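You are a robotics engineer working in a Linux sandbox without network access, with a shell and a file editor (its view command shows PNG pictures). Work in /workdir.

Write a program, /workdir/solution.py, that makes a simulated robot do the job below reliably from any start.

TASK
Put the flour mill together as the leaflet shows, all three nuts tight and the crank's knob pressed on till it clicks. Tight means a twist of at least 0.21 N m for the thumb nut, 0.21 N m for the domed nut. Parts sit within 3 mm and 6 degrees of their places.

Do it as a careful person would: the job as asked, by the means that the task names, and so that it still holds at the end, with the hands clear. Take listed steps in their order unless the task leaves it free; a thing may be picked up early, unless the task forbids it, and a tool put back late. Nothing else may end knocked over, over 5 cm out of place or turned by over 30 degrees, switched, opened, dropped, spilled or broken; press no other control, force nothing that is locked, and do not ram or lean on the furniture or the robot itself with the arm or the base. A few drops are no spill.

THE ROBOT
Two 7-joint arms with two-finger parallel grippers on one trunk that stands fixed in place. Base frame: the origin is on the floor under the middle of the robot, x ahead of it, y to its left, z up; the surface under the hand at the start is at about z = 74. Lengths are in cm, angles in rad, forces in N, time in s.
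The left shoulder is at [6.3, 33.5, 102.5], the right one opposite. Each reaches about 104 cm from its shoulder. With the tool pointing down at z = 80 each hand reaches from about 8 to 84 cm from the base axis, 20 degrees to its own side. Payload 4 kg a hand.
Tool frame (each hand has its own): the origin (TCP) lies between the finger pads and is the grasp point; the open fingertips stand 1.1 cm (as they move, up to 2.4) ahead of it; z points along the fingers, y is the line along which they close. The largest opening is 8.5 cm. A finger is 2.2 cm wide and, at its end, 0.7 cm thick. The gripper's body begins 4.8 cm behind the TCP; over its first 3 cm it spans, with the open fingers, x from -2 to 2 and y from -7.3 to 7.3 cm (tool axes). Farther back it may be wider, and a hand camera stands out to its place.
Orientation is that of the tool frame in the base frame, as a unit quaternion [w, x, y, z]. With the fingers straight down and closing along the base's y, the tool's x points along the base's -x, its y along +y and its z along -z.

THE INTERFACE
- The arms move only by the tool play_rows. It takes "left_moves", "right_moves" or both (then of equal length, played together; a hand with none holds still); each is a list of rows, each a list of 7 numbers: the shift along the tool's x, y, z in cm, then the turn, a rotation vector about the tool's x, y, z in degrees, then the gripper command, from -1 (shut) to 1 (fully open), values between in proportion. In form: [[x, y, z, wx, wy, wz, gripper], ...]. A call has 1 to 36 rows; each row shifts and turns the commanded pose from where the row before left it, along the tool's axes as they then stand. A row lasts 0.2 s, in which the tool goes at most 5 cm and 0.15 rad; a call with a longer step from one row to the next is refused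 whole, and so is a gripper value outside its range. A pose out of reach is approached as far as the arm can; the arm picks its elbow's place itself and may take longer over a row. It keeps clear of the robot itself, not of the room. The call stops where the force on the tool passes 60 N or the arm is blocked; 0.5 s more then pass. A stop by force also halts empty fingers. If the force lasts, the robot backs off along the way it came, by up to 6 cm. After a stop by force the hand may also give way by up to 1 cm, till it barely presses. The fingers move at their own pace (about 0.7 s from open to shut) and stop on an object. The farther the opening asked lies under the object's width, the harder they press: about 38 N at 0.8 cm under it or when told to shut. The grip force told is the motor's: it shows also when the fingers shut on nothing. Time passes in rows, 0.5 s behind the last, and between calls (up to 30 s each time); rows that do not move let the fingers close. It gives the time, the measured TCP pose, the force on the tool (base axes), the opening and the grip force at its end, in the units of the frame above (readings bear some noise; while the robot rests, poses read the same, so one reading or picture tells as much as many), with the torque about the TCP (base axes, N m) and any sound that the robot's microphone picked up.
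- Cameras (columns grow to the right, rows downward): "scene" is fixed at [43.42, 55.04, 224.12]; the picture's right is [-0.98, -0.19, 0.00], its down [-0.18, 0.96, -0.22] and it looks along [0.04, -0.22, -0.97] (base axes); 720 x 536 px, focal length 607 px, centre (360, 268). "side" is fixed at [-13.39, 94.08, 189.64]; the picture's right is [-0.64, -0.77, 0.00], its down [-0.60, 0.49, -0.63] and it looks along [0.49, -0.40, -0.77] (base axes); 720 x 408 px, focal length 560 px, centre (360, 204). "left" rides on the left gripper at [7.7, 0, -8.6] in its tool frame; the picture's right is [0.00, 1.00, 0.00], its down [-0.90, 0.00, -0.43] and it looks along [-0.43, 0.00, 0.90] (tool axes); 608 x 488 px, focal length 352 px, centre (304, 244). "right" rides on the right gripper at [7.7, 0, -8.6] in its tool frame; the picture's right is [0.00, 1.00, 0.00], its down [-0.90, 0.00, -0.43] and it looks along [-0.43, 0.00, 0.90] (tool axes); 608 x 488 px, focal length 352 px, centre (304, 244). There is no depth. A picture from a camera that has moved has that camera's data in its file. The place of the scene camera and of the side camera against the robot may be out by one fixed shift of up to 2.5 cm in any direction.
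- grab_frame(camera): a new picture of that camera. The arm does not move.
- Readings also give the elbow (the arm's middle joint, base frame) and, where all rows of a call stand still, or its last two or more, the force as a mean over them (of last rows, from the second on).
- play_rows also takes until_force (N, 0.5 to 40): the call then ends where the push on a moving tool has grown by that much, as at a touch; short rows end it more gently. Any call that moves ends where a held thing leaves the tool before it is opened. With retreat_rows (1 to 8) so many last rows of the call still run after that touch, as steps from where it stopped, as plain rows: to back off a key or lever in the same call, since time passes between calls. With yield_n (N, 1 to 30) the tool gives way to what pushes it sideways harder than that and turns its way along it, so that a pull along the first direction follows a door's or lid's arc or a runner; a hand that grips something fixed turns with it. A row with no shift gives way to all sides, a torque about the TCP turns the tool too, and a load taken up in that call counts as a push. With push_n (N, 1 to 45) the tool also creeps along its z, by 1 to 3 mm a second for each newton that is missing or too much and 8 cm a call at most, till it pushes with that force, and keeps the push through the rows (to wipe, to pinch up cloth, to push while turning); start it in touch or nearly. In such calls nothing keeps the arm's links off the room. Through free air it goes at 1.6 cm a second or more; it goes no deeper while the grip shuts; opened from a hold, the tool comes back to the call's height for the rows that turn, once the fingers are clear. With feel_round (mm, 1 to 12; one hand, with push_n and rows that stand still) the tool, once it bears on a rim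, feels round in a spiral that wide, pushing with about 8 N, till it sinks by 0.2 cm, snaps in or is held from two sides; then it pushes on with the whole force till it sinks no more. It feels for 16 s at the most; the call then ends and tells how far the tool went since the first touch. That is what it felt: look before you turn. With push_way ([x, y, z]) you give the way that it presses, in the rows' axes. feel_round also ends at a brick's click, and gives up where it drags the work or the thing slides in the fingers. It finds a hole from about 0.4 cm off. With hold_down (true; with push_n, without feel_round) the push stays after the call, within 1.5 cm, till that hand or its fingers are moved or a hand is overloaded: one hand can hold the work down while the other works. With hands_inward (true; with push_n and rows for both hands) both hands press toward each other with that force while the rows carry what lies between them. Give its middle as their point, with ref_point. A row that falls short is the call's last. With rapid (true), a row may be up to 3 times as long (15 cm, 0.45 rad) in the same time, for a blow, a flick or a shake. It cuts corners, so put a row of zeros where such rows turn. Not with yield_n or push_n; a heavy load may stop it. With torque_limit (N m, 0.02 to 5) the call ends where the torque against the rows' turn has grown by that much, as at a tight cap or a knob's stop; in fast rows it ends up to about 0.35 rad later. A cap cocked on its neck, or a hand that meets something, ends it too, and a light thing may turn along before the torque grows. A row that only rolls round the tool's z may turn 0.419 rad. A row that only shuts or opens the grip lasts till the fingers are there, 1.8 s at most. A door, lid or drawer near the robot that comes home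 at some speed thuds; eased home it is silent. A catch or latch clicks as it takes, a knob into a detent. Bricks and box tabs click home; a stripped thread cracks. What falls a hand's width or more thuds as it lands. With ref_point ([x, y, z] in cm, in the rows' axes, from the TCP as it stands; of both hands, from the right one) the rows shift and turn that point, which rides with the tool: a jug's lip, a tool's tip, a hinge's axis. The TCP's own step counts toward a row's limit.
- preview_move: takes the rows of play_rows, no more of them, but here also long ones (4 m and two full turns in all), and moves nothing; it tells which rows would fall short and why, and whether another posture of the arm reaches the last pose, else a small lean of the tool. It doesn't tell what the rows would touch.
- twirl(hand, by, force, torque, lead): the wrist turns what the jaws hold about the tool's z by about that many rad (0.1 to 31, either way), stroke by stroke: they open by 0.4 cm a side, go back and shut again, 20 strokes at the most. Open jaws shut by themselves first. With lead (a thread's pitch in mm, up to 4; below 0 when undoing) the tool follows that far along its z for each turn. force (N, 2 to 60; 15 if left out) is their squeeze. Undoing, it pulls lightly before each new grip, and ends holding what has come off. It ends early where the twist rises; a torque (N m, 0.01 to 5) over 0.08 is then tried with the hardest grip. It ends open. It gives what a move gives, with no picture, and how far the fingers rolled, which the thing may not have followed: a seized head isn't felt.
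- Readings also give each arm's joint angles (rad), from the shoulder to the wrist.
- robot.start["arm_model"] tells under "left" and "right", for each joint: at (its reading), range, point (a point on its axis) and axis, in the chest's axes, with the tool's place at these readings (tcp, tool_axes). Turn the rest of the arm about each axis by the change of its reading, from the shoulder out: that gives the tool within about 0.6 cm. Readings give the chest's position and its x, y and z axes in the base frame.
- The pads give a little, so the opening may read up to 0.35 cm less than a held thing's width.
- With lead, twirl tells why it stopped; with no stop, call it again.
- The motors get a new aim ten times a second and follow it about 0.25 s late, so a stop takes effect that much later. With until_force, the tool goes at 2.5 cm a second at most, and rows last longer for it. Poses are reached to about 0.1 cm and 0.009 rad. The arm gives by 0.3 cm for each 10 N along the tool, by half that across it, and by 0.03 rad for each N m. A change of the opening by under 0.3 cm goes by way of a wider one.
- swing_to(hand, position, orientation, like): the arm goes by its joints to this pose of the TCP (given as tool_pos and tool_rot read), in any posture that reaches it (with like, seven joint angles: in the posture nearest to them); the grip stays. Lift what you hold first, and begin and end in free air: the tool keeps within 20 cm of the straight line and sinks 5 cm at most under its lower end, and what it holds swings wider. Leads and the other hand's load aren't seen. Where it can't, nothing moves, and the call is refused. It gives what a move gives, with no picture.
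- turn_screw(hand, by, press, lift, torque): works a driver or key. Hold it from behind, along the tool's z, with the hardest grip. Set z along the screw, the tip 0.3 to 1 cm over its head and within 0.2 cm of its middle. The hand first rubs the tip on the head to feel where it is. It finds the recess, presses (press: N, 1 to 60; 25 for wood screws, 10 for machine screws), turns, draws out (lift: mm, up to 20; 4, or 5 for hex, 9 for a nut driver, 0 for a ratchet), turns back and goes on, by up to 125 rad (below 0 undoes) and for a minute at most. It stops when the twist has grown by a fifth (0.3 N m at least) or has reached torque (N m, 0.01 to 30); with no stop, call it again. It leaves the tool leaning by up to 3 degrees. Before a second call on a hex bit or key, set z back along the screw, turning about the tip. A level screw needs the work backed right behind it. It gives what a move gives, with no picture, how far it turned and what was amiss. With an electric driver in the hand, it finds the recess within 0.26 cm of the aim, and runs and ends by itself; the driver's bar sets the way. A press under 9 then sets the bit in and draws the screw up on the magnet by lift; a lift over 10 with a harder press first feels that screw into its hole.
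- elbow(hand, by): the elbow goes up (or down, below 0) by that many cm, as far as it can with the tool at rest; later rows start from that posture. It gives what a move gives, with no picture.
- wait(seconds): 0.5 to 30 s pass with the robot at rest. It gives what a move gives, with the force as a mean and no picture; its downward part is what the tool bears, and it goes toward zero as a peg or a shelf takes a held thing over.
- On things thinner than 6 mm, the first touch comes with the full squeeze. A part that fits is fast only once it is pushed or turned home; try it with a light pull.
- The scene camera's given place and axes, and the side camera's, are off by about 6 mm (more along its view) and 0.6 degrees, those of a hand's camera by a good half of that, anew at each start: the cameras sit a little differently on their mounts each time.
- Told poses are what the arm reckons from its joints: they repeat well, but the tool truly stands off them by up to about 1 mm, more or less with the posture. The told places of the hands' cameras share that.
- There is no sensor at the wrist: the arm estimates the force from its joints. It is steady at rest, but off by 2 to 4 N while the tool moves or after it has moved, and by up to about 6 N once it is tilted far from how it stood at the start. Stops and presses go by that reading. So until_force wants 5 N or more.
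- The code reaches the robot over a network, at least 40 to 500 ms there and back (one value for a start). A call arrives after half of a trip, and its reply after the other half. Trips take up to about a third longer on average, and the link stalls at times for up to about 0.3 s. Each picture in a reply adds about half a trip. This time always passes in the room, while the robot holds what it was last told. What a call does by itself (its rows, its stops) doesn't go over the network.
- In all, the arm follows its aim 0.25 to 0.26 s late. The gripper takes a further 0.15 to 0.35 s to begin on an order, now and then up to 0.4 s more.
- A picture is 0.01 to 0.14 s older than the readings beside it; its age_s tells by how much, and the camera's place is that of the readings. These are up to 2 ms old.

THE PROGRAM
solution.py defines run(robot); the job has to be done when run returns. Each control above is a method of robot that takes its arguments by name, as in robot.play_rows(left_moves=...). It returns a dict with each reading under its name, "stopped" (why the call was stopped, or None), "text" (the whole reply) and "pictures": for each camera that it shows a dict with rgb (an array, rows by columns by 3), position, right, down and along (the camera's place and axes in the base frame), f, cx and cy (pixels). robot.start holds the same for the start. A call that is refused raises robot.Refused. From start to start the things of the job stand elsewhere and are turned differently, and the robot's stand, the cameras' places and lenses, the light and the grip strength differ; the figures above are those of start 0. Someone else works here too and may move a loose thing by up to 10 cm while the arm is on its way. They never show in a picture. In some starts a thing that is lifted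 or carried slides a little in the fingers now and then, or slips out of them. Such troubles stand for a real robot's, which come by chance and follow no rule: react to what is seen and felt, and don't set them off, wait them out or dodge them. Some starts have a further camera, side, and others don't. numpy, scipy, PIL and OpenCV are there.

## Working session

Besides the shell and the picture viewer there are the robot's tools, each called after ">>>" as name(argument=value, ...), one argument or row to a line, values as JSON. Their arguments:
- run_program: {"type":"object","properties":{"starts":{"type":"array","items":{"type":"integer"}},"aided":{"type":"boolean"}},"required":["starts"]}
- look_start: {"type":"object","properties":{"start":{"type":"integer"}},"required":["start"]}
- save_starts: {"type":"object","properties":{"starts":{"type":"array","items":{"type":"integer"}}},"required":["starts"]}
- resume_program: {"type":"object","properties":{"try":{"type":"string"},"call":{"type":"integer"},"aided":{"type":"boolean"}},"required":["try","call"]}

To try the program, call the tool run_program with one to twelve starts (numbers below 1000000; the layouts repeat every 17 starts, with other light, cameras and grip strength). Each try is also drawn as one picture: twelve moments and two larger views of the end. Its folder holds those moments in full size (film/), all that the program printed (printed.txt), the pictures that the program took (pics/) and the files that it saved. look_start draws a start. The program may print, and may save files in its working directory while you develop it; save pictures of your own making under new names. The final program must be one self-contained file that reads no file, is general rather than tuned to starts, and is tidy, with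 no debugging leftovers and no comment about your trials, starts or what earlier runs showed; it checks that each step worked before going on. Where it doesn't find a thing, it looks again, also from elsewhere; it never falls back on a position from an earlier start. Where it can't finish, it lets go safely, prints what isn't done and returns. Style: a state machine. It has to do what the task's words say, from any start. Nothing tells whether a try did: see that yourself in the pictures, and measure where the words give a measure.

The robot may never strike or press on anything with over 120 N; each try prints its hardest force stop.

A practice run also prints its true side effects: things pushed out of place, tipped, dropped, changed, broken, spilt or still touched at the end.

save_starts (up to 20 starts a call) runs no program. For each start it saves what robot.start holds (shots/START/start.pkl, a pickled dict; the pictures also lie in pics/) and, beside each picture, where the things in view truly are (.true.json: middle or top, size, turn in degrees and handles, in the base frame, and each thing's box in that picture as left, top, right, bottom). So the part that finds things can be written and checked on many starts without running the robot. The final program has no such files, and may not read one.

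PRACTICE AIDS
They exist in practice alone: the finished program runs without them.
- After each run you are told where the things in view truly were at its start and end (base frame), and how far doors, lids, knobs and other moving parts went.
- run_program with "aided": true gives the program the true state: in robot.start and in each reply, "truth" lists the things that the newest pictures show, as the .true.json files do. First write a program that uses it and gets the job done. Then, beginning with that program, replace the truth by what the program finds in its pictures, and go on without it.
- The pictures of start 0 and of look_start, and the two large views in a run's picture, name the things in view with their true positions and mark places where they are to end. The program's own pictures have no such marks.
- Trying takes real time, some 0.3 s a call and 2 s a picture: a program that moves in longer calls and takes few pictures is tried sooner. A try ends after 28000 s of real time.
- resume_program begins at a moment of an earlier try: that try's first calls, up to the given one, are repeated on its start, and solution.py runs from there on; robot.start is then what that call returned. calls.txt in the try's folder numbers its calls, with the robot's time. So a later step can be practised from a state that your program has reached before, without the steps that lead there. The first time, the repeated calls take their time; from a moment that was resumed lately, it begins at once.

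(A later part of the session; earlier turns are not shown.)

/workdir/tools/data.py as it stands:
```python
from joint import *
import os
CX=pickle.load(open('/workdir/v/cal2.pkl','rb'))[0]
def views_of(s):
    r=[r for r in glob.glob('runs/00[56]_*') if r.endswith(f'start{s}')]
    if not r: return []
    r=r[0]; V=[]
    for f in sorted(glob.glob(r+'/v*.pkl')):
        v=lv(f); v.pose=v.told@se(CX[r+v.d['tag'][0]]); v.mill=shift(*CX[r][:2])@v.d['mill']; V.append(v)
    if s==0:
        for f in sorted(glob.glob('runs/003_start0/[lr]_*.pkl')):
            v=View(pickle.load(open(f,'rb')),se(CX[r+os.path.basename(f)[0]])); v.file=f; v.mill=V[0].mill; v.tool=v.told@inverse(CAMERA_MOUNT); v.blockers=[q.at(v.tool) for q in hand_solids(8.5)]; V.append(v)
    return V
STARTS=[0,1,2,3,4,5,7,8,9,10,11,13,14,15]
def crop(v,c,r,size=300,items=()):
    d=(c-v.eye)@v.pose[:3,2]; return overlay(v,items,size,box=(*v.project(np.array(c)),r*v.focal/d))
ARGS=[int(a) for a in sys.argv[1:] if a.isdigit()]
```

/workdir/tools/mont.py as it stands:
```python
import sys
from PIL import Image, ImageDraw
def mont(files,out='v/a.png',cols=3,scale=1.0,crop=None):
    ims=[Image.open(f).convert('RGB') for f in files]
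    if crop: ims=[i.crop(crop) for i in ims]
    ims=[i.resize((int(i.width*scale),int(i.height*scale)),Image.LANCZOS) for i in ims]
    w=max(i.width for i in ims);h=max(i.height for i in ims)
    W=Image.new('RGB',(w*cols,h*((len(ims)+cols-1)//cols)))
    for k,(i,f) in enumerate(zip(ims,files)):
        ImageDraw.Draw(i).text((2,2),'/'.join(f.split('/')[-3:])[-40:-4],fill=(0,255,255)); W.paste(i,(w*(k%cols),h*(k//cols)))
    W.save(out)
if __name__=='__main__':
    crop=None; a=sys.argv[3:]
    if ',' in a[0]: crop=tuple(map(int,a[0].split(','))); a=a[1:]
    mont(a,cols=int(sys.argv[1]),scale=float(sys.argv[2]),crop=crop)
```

>>> run_program(
  starts=[3192,3501],
  aided=true,
)

```text
start 3192: the program ran to its end; ended at 341 s after 150 calls; force stops 0; side effects: none; picture: runs/025_start3192/film.png
truly, at the start (base frame, cm): flour drawer middle [53.6, 44.7, 76.9], turned -90.0 degrees; flour drawer middle [53.6, 53.9, 76.9], turned -90.0 degrees; bronze bearing middle [54.4, -20.1, 75.2], turned -11.0 degrees; spindle middle [56.0, 10.3, 84.8], turned -90.0 degrees; lower millstone middle [38.1, 69.4, 76.1], turned -75.0 degrees; feed worm middle [33.1, 54.0, 76.7], turned 46.0 degrees; upper millstone middle [45.6, 73.0, 75.5], turned 107.0 degrees; stone case middle [39.5, 56.5, 77.9], turned -90.0 degrees; hopper middle [39.5, 45.5, 78.7], turned -90.0 degrees; black pillar middle [56.0, 3.0, 81.1], turned -90.0 degrees; black pillar middle [56.0, -3.8, 81.1], turned -90.0 degrees; bridge bar middle [36.7, -0.5, 76.5], turned -90.0 degrees; white bush middle [44.3, 5.3, 76.7], turned -67.0 degrees; crank middle [64.0, 8.3, 75.1], turned 89.0 degrees; thumb nut middle [39.2, 13.4, 75.9], turned 38.0 degrees; thumb nut middle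 [65.1, 21.0, 74.7], turned -104.0 degrees
truly, at the end (base frame, cm): flour drawer middle [53.6, 44.7, 76.9], turned -90.0 degrees; flour drawer middle [53.6, 53.9, 76.9], turned -90.0 degrees; bronze bearing middle [54.4, -20.1, 75.2], turned -11.0 degrees; spindle middle [56.0, 10.3, 84.8], turned -90.0 degrees; lower millstone middle [38.1, 69.4, 76.1], turned -75.0 degrees; feed worm middle [33.1, 54.0, 76.7], turned 46.0 degrees; upper millstone middle [45.6, 73.0, 75.5], turned 107.0 degrees; stone case middle [39.5, 56.5, 77.9], turned -90.0 degrees; hopper middle [39.5, 45.5, 78.7], turned -90.0 degrees; black pillar middle [56.0, 3.0, 81.1], turned -90.0 degrees; black pillar middle [56.0, -3.8, 81.1], turned -90.0 degrees; bridge bar middle [36.7, -0.5, 76.5], turned -90.0 degrees; white bush middle [44.3, 5.3, 76.7], turned -67.0 degrees; crank middle [64.0, 8.3, 75.1], turned 89.0 degrees; thumb nut middle [39.2, 13.4, 75.9], turned 38.0 degrees; thumb nut middle [65.1, 21.0, 74.7], turned -104.0 degrees
lay 21 31 -> None
lay 22 31 -> None
lay 25 0 -> None
lay 26 0 -> None
harness the right hand stopped short
The domed nut has left the fingers.
lay 31 0 -> None
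lay 32 0 -> None
lay 33 0 -> None
harness the right hand stopped short
The domed nut has left the fingers.
lay 38 0 -> None
lay 39 0 -> None
righted True
Not done: domed nut, drawer, drawer, bearing, lower millstone, feed worm, upper millstone, stone case, hopper, pillar, pillar, bridge bar, bush, thumb nut, thumb nut, crank, knob

start 3501: the program ran to its end; ended at 422 s after 247 calls; force stops 0; side effects: none; picture: runs/025_start3501/film.png
truly, at the start (base frame, cm): flour drawer middle [69.3, 31.5, 75.7], turned 179.0 degrees; flour drawer middle [58.6, 53.9, 76.9], turned -90.0 degrees; bronze bearing middle [64.9, -12.3, 76.4], turned 8.0 degrees; spindle middle [61.0, 10.3, 84.8], turned -90.0 degrees; lower millstone middle [46.4, 69.3, 76.1], turned 71.0 degrees; feed worm middle [38.9, 60.8, 76.7], turned 162.0 degrees; upper millstone middle [55.0, 73.6, 75.4], turned -134.0 degrees; stone case middle [44.5, 56.5, 77.9], turned -90.0 degrees; hopper middle [44.5, 45.5, 78.7], turned -90.0 degrees; black pillar middle [61.0, 3.0, 81.1], turned -90.0 degrees; black pillar middle [61.0, -3.8, 81.1], turned -90.0 degrees; bridge bar middle [41.7, -0.5, 76.5], turned -90.0 degrees; white bush middle [53.0, -3.3, 76.7], turned 19.0 degrees; crank middle [48.2, 5.6, 77.8], turned -90.0 degrees; thumb nut middle [70.9, -4.0, 74.7], turned 167.0 degrees; thumb nut middle [42.1, 12.5, 75.9], turned 128.0 degrees
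truly, at the end (base frame, cm): flour drawer middle [69.3, 31.5, 75.7], turned 179.0 degrees; flour drawer middle [58.5, 53.9, 76.9], turned -90.0 degrees; bronze bearing middle [64.9, -12.3, 76.4], turned 8.0 degrees; spindle middle [61.0, 10.3, 84.8], turned -90.0 degrees; lower millstone middle [46.4, 69.3, 76.1], turned 71.0 degrees; feed worm middle [38.9, 60.8, 76.7], turned 162.0 degrees; upper millstone middle [55.0, 73.6, 75.4], turned -134.0 degrees; stone case middle [44.5, 56.5, 77.9], turned -90.0 degrees; hopper middle [44.5, 45.5, 78.7], turned -90.0 degrees; black pillar middle [61.0, 3.0, 81.1], turned -90.0 degrees; black pillar middle [61.0, -3.8, 81.1], turned -90.0 degrees; bridge bar middle [41.7, -0.5, 76.5], turned -90.0 degrees; white bush middle [53.0, -3.3, 76.7], turned 19.0 degrees; crank middle [48.2, 5.6, 77.8], turned -90.0 degrees; thumb nut middle [70.9, -4.0, 74.7], turned 167.0 degrees; thumb nut middle [42.1, 12.5, 75.9], turned 128.0 degrees
lay 21 0 -> None
lay 22 0 -> None
harness the right arm has no clear way
lay 25 0 -> None
lay 26 0 -> None
lay 27 0 -> None
laid [-0. -1. -0.]
lay 34 0 -> [-0. -1.  0.]
lay 35 90 -> None
lay 38 0 -> None
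righted True
Not done: domed nut, drawer, drawer, bearing, lower millstone, feed worm, upper millstone, stone case, hopper, pillar, pillar, bridge bar, bush, thumb nut, thumb nut, crank, knob
```

```bash
cd /workdir && export OMP_NUM_THREADS=1 OPENBLAS_NUM_THREADS=1 && python tools/sim.py 10 2>&1 | tail -3; cat src/*.py > solution.py; awk 'length>120' solution.py; grep -n "open(\|pickle\|truth" solution.py; diff old/solution_023.py solution.py; cp -r src old/src_026
```

```text
The mill is put together.
10 64s calls 527 looks 109  hit-0.1:beari:insert hit-0.1:beari:release
348a349,365
> def circle(radius, count):
>     angles = 2 * np.pi * spaced(count, 1)
>     return radius * np.c_[np.cos(angles), np.sin(angles), 0 * angles]
> 
> 
> def skin(*profile, step=0.13):
>     """Points on a turned surface of (height, radius) pairs, and its normals, as long as the areas they stand for."""
>     points, normals = [], []
>     for low, high in zip(np.array(profile), profile[1:]):
>         rise, flare = unit(high - low)
>         for height, radius in low + spaced(np.linalg.norm(high - low), step) * (high - low):
>             out = circle(1, 2 * np.pi * radius / step)
>             points.append(radius * out + height * UP)
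>             normals.append(step ** 2 * (rise * out - flare * UP))
>     return np.vstack(points), np.vstack(normals)
> 
> 
418a436,437
> CHROME = skin((0, 0.33), (0, 0.93), (0.4, 0.93), (0.4, 1.38), (1.6, 1.38), (1.85, 1.33), (2.05, 1.19), (2.27, 0.8),
>               (2.38, 0.4), (2.42, 0))
906a926,966
> def gleam(view, pose):
>     """How well a close view bears out the domed nut near a pose, and the pose that does best.
> 
>     Its chrome stands out only where it mirrors the room. There its flutes draw streaks; its thread is a dark spot.
>     """
>     def seen(image, spots):
>         return sample(image, view.project(moved(pose, spots) + shifts[:, None]))
> 
>     shifts = np.mgrid[-0.7:0.71:0.1, -0.7:0.71:0.1, 0:1].reshape(3, -1).T
>     points, normals = CHROME
>     ray = unit(moved(inverse(pose), view.eye) - DOMED_NUT.shape.centre)
>     mirrored = 2 * (unit(normals) @ ray)[:, None] * unit(normals) - ray
>     lit = (normals @ ray > 0) & (mirrored @ pose[2, :3] > 0)
>     along = doubled(unit(np.diff(view.project(moved(pose, [UP, 1.1 * UP])), axis=0)))[0]
>     patch = seen(view.coloured(STEEL + DARK), points[lit]) / 127.5 - 1
>     streaks = seen(view.grain, points[lit]) @ -along * (normals[lit, 2] == 0)
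>     scores = (patch + 2.2 * streaks) @ (normals[lit] @ ray)
>     if ray[2] < -0.25:
>         thread, foot = (seen(view.image, circle(radius, 16))[..., 0] for radius in (0.15, 0.62))
>         scores += np.clip((np.percentile(foot, 15, axis=1) - thread.mean(1)) / 70, 0, 2)
>     return scores.max(), shift(*shifts[scores.argmax()]) @ pose
> 
> 
> def lay_of_dome(view, pose, setbacks):
>     """The pose of the domed nut if it is seen to lie on its side, and not as believed; else None.
> 
>     One that is believed to stand takes stronger signs, though less so after setbacks.
>     """
>     def rested(attitude):
>         turned = attitude @ shift(*-shape.centre)
>         lift = moved(pose, shape.points)[:, 2].min() - moved(turned, shape.points)[:, 2].min()
>         return shift(*moved(pose, shape.centre)[:2], lift) @ turned
> 
>     shape = DOMED_NUT.shape
>     believed, lead = (rested(np.eye(4)), max(1.85 - 0.15 * setbacks, 1.4)) if pose[2, 2] > 0.5 else (pose, 0.5)
>     score, lying = max((gleam(view, rested(turn('z', yaw) @ DOMED_NUT.lying[0])) for yaw in range(0, 360, 10)),
>                        key=lambda each: each[0])
>     is_better = score > max(gleam(view, believed)[0], 1.8) + lead
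>     return lying if is_better and angle(lying[:3, 2], pose[:3, 2]) > 25 else None
> 
> 
2138a2199,2203
>         if part.kind is DOMED_NUT and part.pose[2, 2] > -0.5 and not self.is_started(part.pose):
>             lying = lay_of_dome(view, part.pose, self.setbacks)
>             if lying is not None:
>                 part.pose, self.setbacks = lying, self.setbacks + 1
>                 return State.APPROACH
```

>>> run_program(
  starts=[4016,4119,4222,4325,4428],
  aided=false,
)

```text
start 4016: the program ran to its end; ended at 1902 s after 618 calls; force stops 0; side effects: none; picture: runs/026_start4016/film.png
truly, at the start (base frame, cm): flour drawer middle [58.6, 39.7, 76.9], turned -90.0 degrees; flour drawer middle [58.6, 48.9, 76.9], turned -90.0 degrees; bronze bearing middle [55.2, -26.0, 75.2], turned 36.0 degrees; spindle middle [61.0, 5.3, 84.8], turned -90.0 degrees; lower millstone middle [61.0, 68.9, 74.9], turned -142.0 degrees; feed worm middle [37.2, 63.0, 76.7], turned -23.0 degrees; upper millstone middle [49.6, 67.2, 75.7], turned 79.0 degrees; stone case middle [44.5, 51.5, 77.9], turned -90.0 degrees; hopper middle [44.5, 40.5, 78.7], turned -90.0 degrees; black pillar middle [61.0, -2.0, 81.1], turned -90.0 degrees; black pillar middle [61.0, -8.8, 81.1], turned -90.0 degrees; bridge bar middle [41.7, -5.5, 76.5], turned -90.0 degrees; white bush middle [49.5, -11.7, 76.7], turned -109.0 degrees; crank middle [69.6, -5.1, 76.4], turned -133.0 degrees; thumb nut middle [38.5, 11.1, 75.9], turned 110.0 degrees; thumb nut middle [65.5, -19.0, 75.9], turned -32.0 degrees
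truly, at the end (base frame, cm): flour drawer middle [55.9, 27.2, 77.9], turned -90.0 degrees; flour drawer middle [55.9, 17.8, 77.9], turned -90.0 degrees; spindle middle [58.3, 22.5, 90.4], turned -90.0 degrees; lower millstone middle [58.3, 22.5, 84.3], turned -89.0 degrees; feed worm middle [58.2, 22.5, 86.7], turned -179.0 degrees; upper millstone middle [58.3, 22.5, 86.0], turned -97.0 degrees; stone case middle [58.3, 22.5, 84.9], turned -30.0 degrees; hopper middle [58.3, 22.5, 90.5], turned -103.0 degrees; black pillar middle [58.3, 30.0, 88.1], turned -47.0 degrees; black pillar middle [58.3, 15.0, 88.1], turned -71.0 degrees; bridge bar middle [58.2, 22.5, 94.5], turned -90.0 degrees; white bush middle [58.3, 22.4, 95.7], turned -57.0 degrees; crank middle [58.3, 17.7, 99.1], turned -90.0 degrees; thumb nut middle [58.3, 15.0, 95.8], turned 95.0 degrees; thumb nut middle [58.3, 30.0, 95.8], turned -87.0 degrees; domed nut middle [58.3, 22.3, 99.8], turned -109.0 degrees
The mill is put together.

start 4119: the program ran to its end; ended at 1820 s after 594 calls; force stops 0; side effects: none; picture: runs/026_start4119/film.png
truly, at the start (base frame, cm): flour drawer middle [63.6, 39.7, 76.9], turned -90.0 degrees; flour drawer middle [63.6, 48.9, 76.9], turned -90.0 degrees; bronze bearing middle [75.3, -16.8, 75.2], turned 52.0 degrees; spindle middle [66.0, 5.3, 84.8], turned -90.0 degrees; lower millstone middle [49.7, 68.0, 75.6], turned 15.0 degrees; feed worm middle [66.0, 69.0, 75.5], turned -145.0 degrees; upper millstone middle [57.8, 63.8, 76.0], turned 36.0 degrees; stone case middle [49.5, 51.5, 77.9], turned -90.0 degrees; hopper middle [49.5, 40.5, 78.7], turned -90.0 degrees; black pillar middle [66.0, -2.0, 81.1], turned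 -90.0 degrees; black pillar middle [66.0, -8.8, 81.1], turned -90.0 degrees; bridge bar middle [46.7, -5.5, 76.5], turned -90.0 degrees; white bush middle [59.3, -13.0, 76.7], turned -113.0 degrees; crank middle [53.2, 0.6, 77.8], turned -90.0 degrees; thumb nut middle [75.8, 17.3, 74.7], turned 110.0 degrees; thumb nut middle [43.1, 21.4, 75.9], turned 167.0 degrees
truly, at the end (base frame, cm): flour drawer middle [61.0, 17.8, 77.9], turned -90.0 degrees; flour drawer middle [61.0, 27.2, 77.9], turned -90.0 degrees; bronze bearing middle [63.3, 22.5, 81.8], turned 81.0 degrees; spindle middle [63.3, 22.4, 90.4], turned -91.0 degrees; lower millstone middle [63.4, 22.5, 84.3], turned -91.0 degrees; feed worm middle [63.3, 22.5, 86.7], turned 179.0 degrees; upper millstone middle [63.3, 22.5, 86.0], turned -59.0 degrees; stone case middle [63.4, 22.5, 84.9], turned -44.0 degrees; hopper middle [63.3, 22.5, 90.5], turned -118.0 degrees; black pillar middle [63.4, 15.0, 88.1], turned 18.0 degrees; black pillar middle [63.4, 29.9, 88.1], turned -140.0 degrees; bridge bar middle [63.3, 22.4, 94.5], turned -90.0 degrees; white bush middle [63.3, 22.4, 95.7], turned -72.0 degrees; crank middle [63.4, 17.6, 99.1], turned -90.0 degrees; thumb nut middle [63.3, 15.0, 95.8], turned 109.0 degrees; thumb nut middle [63.3, 30.0, 95.8], turned -151.0 degrees
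The mill is put together.

start 4222: the program ran to its end; ended at 2078 s after 696 calls; force stops 0; side effects: none; picture: runs/026_start4222/film.png
truly, at the start (base frame, cm): flour drawer middle [58.6, 39.7, 76.9], turned -90.0 degrees; flour drawer middle [58.6, 48.9, 76.9], turned -90.0 degrees; bronze bearing middle [43.3, -18.5, 76.4], turned -5.0 degrees; spindle middle [61.0, 5.3, 84.8], turned -90.0 degrees; lower millstone middle [51.9, 67.4, 75.8], turned 27.0 degrees; feed worm middle [37.1, 58.1, 76.7], turned -104.0 degrees; upper millstone middle [52.5, 59.0, 76.0], turned -90.0 degrees; stone case middle [44.5, 51.5, 77.9], turned -90.0 degrees; hopper middle [44.5, 40.5, 78.7], turned -90.0 degrees; black pillar middle [61.0, -2.0, 81.1], turned -90.0 degrees; black pillar middle [61.0, -8.8, 81.1], turned -90.0 degrees; bridge bar middle [41.7, -5.5, 76.5], turned -90.0 degrees; white bush middle [43.4, 6.6, 76.7], turned -10.0 degrees; crank middle [48.2, 0.6, 77.8], turned -90.0 degrees; thumb nut middle [67.4, 25.9, 74.7], turned 0.0 degrees; thumb nut middle [70.0, 16.2, 74.7], turned -9.0 degrees
truly, at the end (base frame, cm): flour drawer middle [56.0, 17.8, 77.9], turned -90.0 degrees; flour drawer middle [56.0, 27.2, 77.9], turned -90.0 degrees; bronze bearing middle [58.3, 22.5, 81.8], turned 56.0 degrees; spindle middle [58.3, 22.4, 90.4], turned -90.0 degrees; lower millstone middle [58.3, 22.6, 84.3], turned -90.0 degrees; feed worm middle [58.3, 22.5, 86.7], turned 0.0 degrees; upper millstone middle [58.3, 22.6, 86.0], turned -31.0 degrees; stone case middle [58.3, 22.6, 84.9], turned 16.0 degrees; hopper middle [58.3, 22.5, 90.5], turned -97.0 degrees; black pillar middle [58.3, 30.0, 88.1], turned -39.0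 degrees; black pillar middle [58.3, 15.0, 88.1], turned -70.0 degrees; bridge bar middle [58.3, 22.4, 94.5], turned -90.0 degrees; crank middle [58.4, 17.6, 99.1], turned -90.0 degrees; thumb nut middle [58.3, 15.0, 95.8], turned -30.0 degrees; thumb nut middle [58.3, 30.0, 95.8], turned -40.0 degrees; domed nut middle [58.4, 22.2, 99.8], turned 12.0 degrees
pick, thumb nut: the fingers missed it
The mill is put together.

start 4325: the program ran to its end; ended at 1906 s after 665 calls; force stops 0; side effects: none; picture: runs/026_start4325/film.png
truly, at the start (base frame, cm): flour drawer middle [58.6, 39.7, 76.9], turned -90.0 degrees; flour drawer middle [58.6, 48.9, 76.9], turned -90.0 degrees; bronze bearing middle [52.3, -8.8, 76.4], turned 135.0 degrees; spindle middle [61.0, 5.3, 84.8], turned -90.0 degrees; lower millstone middle [57.4, 68.7, 75.5], turned -148.0 degrees; feed worm middle [38.6, 54.2, 76.7], turned -58.0 degrees; upper millstone middle [41.3, 68.3, 75.5], turned 40.0 degrees; stone case middle [44.5, 51.5, 77.9], turned -90.0 degrees; hopper middle [44.5, 40.5, 78.7], turned -90.0 degrees; black pillar middle [61.0, -2.0, 81.1], turned -90.0 degrees; black pillar middle [61.0, -8.8, 81.1], turned -90.0 degrees; bridge bar middle [41.7, -5.5, 76.5], turned -90.0 degrees; white bush middle [68.3, -4.5, 75.3], turned 90.0 degrees; crank middle [70.5, 3.1, 75.8], turned -43.0 degrees; thumb nut middle [55.2, -24.0, 74.7], turned -129.0 degrees; thumb nut middle [50.7, 0.9, 75.9], turned 149.0 degrees
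truly, at the end (base frame, cm): flour drawer middle [55.9, 17.9, 77.9], turned -90.0 degrees; flour drawer middle [56.0, 27.2, 77.9], turned -90.0 degrees; bronze bearing middle [58.3, 22.6, 81.8], turned -169.0 degrees; spindle middle [58.3, 22.5, 90.4], turned -90.0 degrees; lower millstone middle [58.3, 22.6, 84.3], turned 90.0 degrees; feed worm middle [58.3, 22.5, 86.7], turned 0.0 degrees; upper millstone middle [58.3, 22.5, 86.0], turned -38.0 degrees; stone case middle [58.3, 22.6, 84.9], turned 14.0 degrees; hopper middle [58.4, 22.5, 90.5], turned -107.0 degrees; black pillar middle [58.4, 30.0, 88.1], turned -47.0 degrees; black pillar middle [58.3, 15.0, 88.1], turned -70.0 degrees; bridge bar middle [58.3, 22.5, 94.5], turned -90.0 degrees; white bush middle [58.3, 22.4, 95.7], turned -107.0 degrees; crank middle [58.3, 17.7, 99.0], turned -90.0 degrees; thumb nut middle [58.3, 15.1, 95.8], turned -144.0 degrees; thumb nut middle [58.3, 30.1, 95.8], turned 162.0 degrees
The mill is put together.

start 4428: the program ran to its end; ended at 1903 s after 643 calls; force stops 0; side effects: none; picture: runs/026_start4428/film.png
truly, at the start (base frame, cm): flour drawer middle [48.6, 49.7, 76.9], turned -90.0 degrees; flour drawer middle [48.6, 58.9, 76.9], turned -90.0 degrees; bronze bearing middle [42.9, -14.6, 75.2], turned -176.0 degrees; spindle middle [51.0, 15.3, 84.8], turned -90.0 degrees; lower millstone middle [51.1, 78.2, 75.6], turned 164.0 degrees; feed worm middle [53.0, 67.4, 76.7], turned 5.0 degrees; upper millstone middle [42.5, 69.0, 76.0], turned -90.0 degrees; stone case middle [34.5, 61.5, 77.9], turned -90.0 degrees; hopper middle [40.2, 79.4, 77.7], turned 122.0 degrees; black pillar middle [51.0, 8.0, 81.1],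 turned -90.0 degrees; black pillar middle [51.0, 1.2, 81.1], turned -90.0 degrees; bridge bar middle [31.7, 4.5, 76.5], turned -90.0 degrees; white bush middle [54.2, -15.8, 75.3], turned -168.0 degrees; crank middle [41.1, 11.8, 77.0], turned 24.0 degrees; thumb nut middle [46.5, -8.7, 75.9], turned 117.0 degrees; thumb nut middle [59.4, 32.1, 74.7], turned -148.0 degrees
truly, at the end (base frame, cm): flour drawer middle [46.0, 37.3, 77.9], turned -90.0 degrees; flour drawer middle [45.9, 27.8, 77.9], turned -90.0 degrees; bronze bearing middle [48.3, 32.6, 81.8], turned -91.0 degrees; spindle middle [48.3, 32.5, 90.4], turned -89.0 degrees; lower millstone middle [48.4, 32.6, 84.3], turned -89.0 degrees; feed worm middle [48.4, 32.5, 86.7], turned 1.0 degrees; upper millstone middle [48.4, 32.6, 86.0], turned 149.0 degrees; stone case middle [48.4, 32.5, 84.9], turned -110.0 degrees; hopper middle [48.4, 32.5, 90.5], turned 48.0 degrees; black pillar middle [48.3, 25.1, 88.1], turned -84.0 degrees; black pillar middle [48.4, 40.0, 88.1], turned -83.0 degrees; bridge bar middle [48.3, 32.5, 94.5], turned -90.0 degrees; white bush middle [48.3, 32.4, 95.7], turned -34.0 degrees; crank middle [48.5, 27.7, 99.1], turned -89.0 degrees; thumb nut middle [48.3, 25.0, 95.8], turned 89.0 degrees; thumb nut middle [48.3, 40.0, 95.8], turned -179.0 degrees
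pick, lower millstone: the right hand stopped short
The lower millstone has left the fingers.
The mill is put together.
```

>>> run_program(
  starts=[4531,4634,4737,4840,4943],
  aided=false,
)

```text
start 4531: the program ran to its end; ended at 2088 s after 725 calls; force stops 0; side effects: none; picture: runs/027_start4531/film.png
truly, at the start (base frame, cm): flour drawer middle [68.6, 39.7, 76.9], turned -90.0 degrees; flour drawer middle [68.6, 48.9, 76.9], turned -90.0 degrees; bronze bearing middle [57.9, -8.8, 76.4], turned -6.0 degrees; spindle middle [71.0, 5.3, 84.8], turned -90.0 degrees; lower millstone middle [71.0, 59.0, 76.1], turned -90.0 degrees; feed worm middle [61.1, 68.5, 75.5], turned 102.0 degrees; upper millstone middle [50.0, 68.9, 75.4], turned 32.0 degrees; stone case middle [54.5, 51.5, 77.9], turned -90.0 degrees; hopper middle [54.5, 40.5, 78.7], turned -90.0 degrees; black pillar middle [71.0, -2.0, 81.1], turned -90.0 degrees; black pillar middle [71.0, -8.8, 81.1], turned -90.0 degrees; bridge bar middle [51.7, -5.5, 76.5], turned -90.0 degrees; white bush middle [51.5, 12.7, 76.7], turned -155.0 degrees; crank middle [75.5, 0.9, 77.0], turned 92.0 degrees; thumb nut middle [59.2, 8.3, 75.9], turned 79.0 degrees; thumb nut middle [79.5, 21.5, 74.7], turned -174.0 degrees
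truly, at the end (base frame, cm): flour drawer middle [66.0, 27.3, 77.9], turned -90.0 degrees; flour drawer middle [66.0, 17.8, 77.9], turned -90.0 degrees; bronze bearing middle [68.3, 22.5, 81.8], turned 49.0 degrees; spindle middle [68.3, 22.5, 90.4], turned -91.0 degrees; lower millstone middle [68.3, 22.5, 84.3], turned -91.0 degrees; feed worm middle [68.3, 22.5, 86.7], turned -1.0 degrees; upper millstone middle [68.3, 22.5, 86.0], turned -36.0 degrees; stone case middle [68.3, 22.6, 84.9], turned -75.0 degrees; hopper middle [68.3, 22.6, 90.5], turned -102.0 degrees; black pillar middle [68.3, 15.1, 88.1], turned 7.0 degrees; black pillar middle [68.4, 30.0, 88.1], turned -125.0 degrees; bridge bar middle [68.3, 22.6, 94.5], turned -90.0 degrees; white bush middle [68.3, 22.5, 95.7], turned -70.0 degrees; crank middle [68.3, 17.8, 99.2], turned -91.0 degrees; thumb nut middle [68.4, 15.0, 95.8], turned 11.0 degrees; thumb nut middle [68.4, 30.0, 95.8], turned -175.0 degrees
pick, upper millstone: the left hand stopped short
The upper millstone has left the fingers.
approach, knob: it is no longer where it was
The mill is put together.

start 4634: the program ran to its end; ended at 2123 s after 761 calls; force stops 0; side effects: none; picture: runs/027_start4634/film.png
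truly, at the start (base frame, cm): flour drawer middle [48.6, 49.7, 76.9], turned -90.0 degrees; flour drawer middle [48.6, 58.9, 76.9], turned -90.0 degrees; bronze bearing middle [46.0, 11.8, 76.4], turned -26.0 degrees; spindle middle [51.0, 15.3, 84.8], turned -90.0 degrees; lower millstone middle [49.7, 74.1, 76.1], turned -122.0 degrees; feed worm middle [35.4, 73.8, 76.7], turned 115.0 degrees; upper millstone middle [42.1, 79.1, 74.8], turned -100.0 degrees; stone case middle [34.5, 61.5, 77.9], turned -90.0 degrees; hopper middle [34.5, 50.5, 78.7], turned -90.0 degrees; black pillar middle [51.0, 8.0, 81.1], turned -90.0 degrees; black pillar middle [51.0, 1.2, 81.1], turned -90.0 degrees; bridge bar middle [31.7, 4.5, 76.5], turned -90.0 degrees; white bush middle [38.7, -9.2, 76.7], turned -33.0 degrees; crank middle [27.5, 35.6, 77.0], turned 81.0 degrees; thumb nut middle [57.3, 10.0, 75.3], turned 97.0 degrees; thumb nut middle [49.9, -13.4, 74.7], turned -102.0 degrees
truly, at the end (base frame, cm): flour drawer middle [46.0, 37.3, 77.9], turned -90.0 degrees; flour drawer middle [46.0, 27.7, 77.9], turned -90.0 degrees; bronze bearing middle [48.4, 32.6, 81.8], turned 24.0 degrees; spindle middle [48.4, 32.4, 90.4], turned -89.0 degrees; lower millstone middle [48.5, 32.5, 84.3], turned -88.0 degrees; feed worm middle [48.5, 32.5, 86.7], turned -178.0 degrees; upper millstone middle [48.5, 32.5, 86.0], turned -177.0 degrees; stone case middle [48.4, 32.5, 84.9], turned 150.0 degrees; hopper middle [48.5, 32.5, 90.5], turned -106.0 degrees; black pillar middle [48.4, 25.0, 88.1], turned -90.0 degrees; black pillar middle [48.4, 40.0, 88.1], turned -76.0 degrees; bridge bar middle [48.4, 32.4, 94.5], turned -90.0 degrees; white bush middle [48.4, 32.4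, 95.7], turned 5.0 degrees; crank middle [48.6, 27.6, 99.1], turned -89.0 degrees; thumb nut middle [48.4, 25.0, 95.8], turned -124.0 degrees; thumb nut middle [48.4, 40.0, 95.8], turned -102.0 degrees
approach, domed nut: it lies the other way up
The mill is put together.

start 4737: the program ran to its end; ended at 1929 s after 781 calls; force stops 0; side effects: none; picture: runs/027_start4737/film.png
truly, at the start (base frame, cm): flour drawer middle [65.6, 36.1, 75.7], turned -3.0 degrees; flour drawer middle [53.6, 58.9, 76.9], turned -90.0 degrees; bronze bearing middle [38.8, -9.9, 76.4], turned -112.0 degrees; spindle middle [56.0, 15.3, 84.8], turned -90.0 degrees; lower millstone middle [50.9, 78.9, 74.9], turned 132.0 degrees; feed worm middle [34.8, 60.8, 76.7], turned -5.0 degrees; upper millstone middle [47.5, 69.0, 76.0], turned -90.0 degrees; stone case middle [38.9, 78.2, 77.5], turned -162.0 degrees; hopper middle [39.5, 50.5, 78.7], turned -90.0 degrees; black pillar middle [56.0, 8.0, 81.1], turned -90.0 degrees; black pillar middle [56.0, 1.2, 81.1], turned -90.0 degrees; bridge bar middle [36.7, 4.5, 76.5], turned -90.0 degrees; white bush middle [54.8, -9.0, 76.7], turned 54.0 degrees; crank middle [43.2, 10.6, 77.8], turned -90.0 degrees; thumb nut middle [65.4, -8.4, 74.7], turned 137.0 degrees; thumb nut middle [57.9, -14.9, 74.7], turned 115.0 degrees
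truly, at the end (base frame, cm): flour drawer middle [50.9, 27.7, 77.9], turned -90.0 degrees; flour drawer middle [51.0, 37.1, 77.9], turned -91.0 degrees; bronze bearing middle [53.3, 32.4, 81.8], turned -57.0 degrees; spindle middle [53.3, 32.4, 90.4], turned -92.0 degrees; lower millstone middle [53.3, 32.4, 84.3], turned -2.0 degrees; feed worm middle [53.3, 32.4, 86.7], turned 87.0 degrees; upper millstone middle [53.2, 32.4, 86.0], turned -169.0 degrees; stone case middle [53.2, 32.4, 84.9], turned 104.0 degrees; hopper middle [53.3, 32.4, 90.5], turned -91.0 degrees; black pillar middle [53.2, 24.8, 88.1], turned -61.0 degrees; black pillar middle [53.4, 39.8, 88.1], turned -37.0 degrees; bridge bar middle [53.3, 32.3, 94.5], turned -91.0 degrees; white bush middle [53.3, 32.4, 95.7], turned 135.0 degrees; crank middle [53.1, 27.6, 98.8], turned -92.0 degrees; thumb nut middle [53.4, 39.8, 95.8], turned 43.0 degrees; thumb nut middle [53.2, 24.8, 95.8], turned 171.0 degrees
approach, drawer: it is no longer where it was
carry, bearing: the left arm stopped short
The bearing has left the fingers.
pick, domed nut: it is no longer between the fingers
The domed nut has left the fingers.
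carry, domed nut: it does not sit in the fingers as it should
pick, domed nut: the right hand stopped short
recover, domed nut: the hand does not come free
recover, domed nut: the hand does not come free
recover, domed nut: the hand does not come free
recover, domed nut: the hand does not come free
recover, domed nut: the hand does not come free
recover, domed nut: the hand does not come free
recover, domed nut: the hand does not come free
recover, domed nut: the hand does not come free
finish: the right arm stopped short
Not done: domed nut, knob

start 4840: the program ran to its end; ended at 1948 s after 572 calls; force stops 0; side effects: none; picture: runs/027_start4840/film.png
truly, at the start (base frame, cm): flour drawer middle [58.6, 49.7, 76.9], turned -90.0 degrees; flour drawer middle [58.6, 58.9, 76.9], turned -90.0 degrees; bronze bearing middle [55.3, -4.0, 76.4], turned 79.0 degrees; spindle middle [61.0, 15.3, 84.8], turned -90.0 degrees; lower millstone middle [61.0, 69.0, 76.1], turned -90.0 degrees; feed worm middle [39.8, 74.0, 76.7], turned -62.0 degrees; upper millstone middle [52.5, 69.0, 76.0], turned -90.0 degrees; stone case middle [52.2, 78.7, 77.4], turned -26.0 degrees; hopper middle [44.5, 50.5, 78.7], turned -90.0 degrees; black pillar middle [61.0, 8.0, 81.1], turned -90.0 degrees; black pillar middle [61.0, 1.2, 81.1], turned -90.0 degrees; bridge bar middle [41.7, 4.5, 76.5], turned -90.0 degrees; white bush middle [52.1, 17.9, 76.7], turned 53.0 degrees; crank middle [64.9, 19.5, 77.0], turned 3.0 degrees; thumb nut middle [43.4, 18.6, 75.9], turned 143.0 degrees; thumb nut middle [45.9, -9.4, 75.9], turned -171.0 degrees
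truly, at the end (base frame, cm): flour drawer middle [55.9, 27.8, 77.9], turned -90.0 degrees; flour drawer middle [55.9, 37.3, 77.9], turned -90.0 degrees; bronze bearing middle [58.3, 32.5, 81.8], turned 101.0 degrees; spindle middle [58.3, 32.4, 90.4], turned -91.0 degrees; lower millstone middle [58.3, 32.4, 84.3], turned -91.0 degrees; feed worm middle [58.3, 32.4, 86.7], turned 179.0 degrees; upper millstone middle [58.3, 32.5, 86.0], turned -121.0 degrees; stone case middle [58.3, 32.5, 84.9], turned 48.0 degrees; hopper middle [58.3, 32.5, 90.5], turned -110.0 degrees; black pillar middle [58.2, 25.0, 88.1], turned -48.0 degrees; black pillar middle [58.3, 39.9, 88.1], turned -11.0 degrees; bridge bar middle [58.2, 32.4, 94.5], turned -90.0 degrees; white bush middle [58.3, 32.4, 95.7], turned 42.0 degrees; crank middle [58.3, 27.7, 99.2], turned -91.0 degrees; thumb nut middle [58.3, 40.0, 95.8], turned 152.0 degrees; thumb nut middle [58.3, 25.0, 95.8], turned -149.0 degrees
The mill is put together.

start 4943: the program ran to its end; ended at 1922 s after 652 calls; force stops 0; side effects: none; picture: runs/027_start4943/film.png
truly, at the start (base frame, cm): flour drawer middle [53.6, 44.7, 76.9], turned -90.0 degrees; flour drawer middle [53.6, 53.9, 76.9], turned -90.0 degrees; bronze bearing middle [54.4, -20.1, 75.2], turned -11.0 degrees; spindle middle [56.0, 10.3, 84.8], turned -90.0 degrees; lower millstone middle [38.1, 69.4, 76.1], turned -75.0 degrees; feed worm middle [33.1, 54.0, 76.7], turned 46.0 degrees; upper millstone middle [45.6, 73.0, 75.5], turned 107.0 degrees; stone case middle [39.5, 56.5, 77.9], turned -90.0 degrees; hopper middle [39.5, 45.5, 78.7], turned -90.0 degrees; black pillar middle [56.0, 3.0, 81.1],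 turned -90.0 degrees; black pillar middle [56.0, -3.8, 81.1], turned -90.0 degrees; bridge bar middle [36.7, -0.5, 76.5], turned -90.0 degrees; white bush middle [44.3, 5.3, 76.7], turned -67.0 degrees; crank middle [64.0, 8.3, 75.1], turned 89.0 degrees; thumb nut middle [39.2, 13.4, 75.9], turned 38.0 degrees; thumb nut middle [65.1, 21.0, 74.7], turned -104.0 degrees
truly, at the end (base frame, cm): flour drawer middle [51.0, 32.2, 77.9], turned -90.0 degrees; flour drawer middle [50.9, 22.8, 77.9], turned -90.0 degrees; bronze bearing middle [53.3, 27.6, 81.8], turned 3.0 degrees; spindle middle [53.3, 27.5, 90.4], turned -89.0 degrees; lower millstone middle [53.3, 27.6, 84.3], turned -88.0 degrees; feed worm middle [53.3, 27.5, 86.7], turned 91.0 degrees; upper millstone middle [53.3, 27.6, 86.0], turned 33.0 degrees; stone case middle [53.3, 27.6, 84.9], turned 126.0 degrees; hopper middle [53.3, 27.6, 90.5], turned -94.0 degrees; black pillar middle [53.3, 20.1, 88.1], turned -48.0 degrees; black pillar middle [53.3, 35.1, 88.1], turned -52.0 degrees; bridge bar middle [53.3, 27.5, 94.5], turned -90.0 degrees; white bush middle [53.3, 27.4, 95.7], turned 2.0 degrees; crank middle [53.4, 22.7, 99.1], turned -89.0 degrees; thumb nut middle [53.3, 35.0, 95.8], turned 79.0 degrees; thumb nut middle [53.3, 20.0, 95.8], turned -155.0 degrees
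The mill is put together.
```

```bash
cd /workdir; cmp solution.py runs/027_start4943/solution.py && echo same; F=""; for d in runs/026_* runs/027_start{4531,4634,4840,4943}; do [ -d $d/pics ] && F="$F $d/pics/$(ls $d/pics | grep png | sort -n | tail -1)"; done; echo $F; timeout 60 python tools/mont.py 3 0.8 $F; ls runs/027_start4737; cat runs/027_start4737/printed.txt | tail -40; tail -45 runs/027_start4737/calls.txt | cut -c1-260
```

```text
same
runs/026_start4016/pics/678_left.png runs/026_start4119/pics/651_left.png runs/026_start4222/pics/757_left.png runs/026_start4325/pics/723_left.png runs/026_start4428/pics/702_left.png runs/027_start4531/pics/786_left.png runs/027_start4634/pics/823_left.png runs/027_start4840/pics/629_left.png runs/027_start4943/pics/712_left.png
calls.txt
film
film.png
pics
printed.txt
solution.py
approach, drawer: it is no longer where it was
carry, bearing: the left arm stopped short
The bearing has left the fingers.
pick, domed nut: it is no longer between the fingers
The domed nut has left the fingers.
carry, domed nut: it does not sit in the fingers as it should
pick, domed nut: the right hand stopped short
recover, domed nut: the hand does not come free
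recover, domed nut: the hand does not come free
recover, domed nut: the hand does not come free
recover, domed nut: the hand does not come free
recover, domed nut: the hand does not come free
recover, domed nut: the hand does not come free
recover, domed nut: the hand does not come free
recover, domed nut: the hand does not come free
finish: the right arm stopped short
Not done: domed nut, knob
722 1886.0 s play_rows
723 1886.9 s play_rows
724 1887.9 s play_rows
725 1888.8 s play_rows
726 1889.7 s play_rows
727 1890.6 s play_rows
728 1891.5 s play_rows
729 1892.3 s play_rows
730 1893.2 s play_rows
731 1894.1 s play_rows
732 1895.0 s play_rows
733 1896.0 s play_rows
734 1896.9 s play_rows
735 1897.8 s play_rows
736 1898.7 s play_rows
737 1899.5 s play_rows
738 1900.5 s play_rows
739 1901.4 s play_rows
740 1902.3 s play_rows
741 1903.2 s play_rows
742 1904.1 s play_rows
743 1905.0 s play_rows
744 1905.9 s play_rows
745 1906.8 s play_rows
746 1907.8 s play_rows
747 1908.7 s play_rows
748 1909.7 s play_rows
749 1910.6 s play_rows
750 1911.5 s play_rows
751 1912.4 s play_rows
752 1913.3 s play_rows
753 1914.2 s play_rows
754 1915.2 s play_rows
755 1916.0 s play_rows
756 1917.0 s play_rows
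757 1917.8 s play_rows
758 1918.8 s play_rows
759 1919.7 s play_rows
760 1920.6 s play_rows
761 1921.5 s play_rows
762 1922.4 s play_rows
763 1924.8 s play_rows
764 1926.5 s play_rows
765 1928.2 s play_rows
766 1929.3 s play_rows
```

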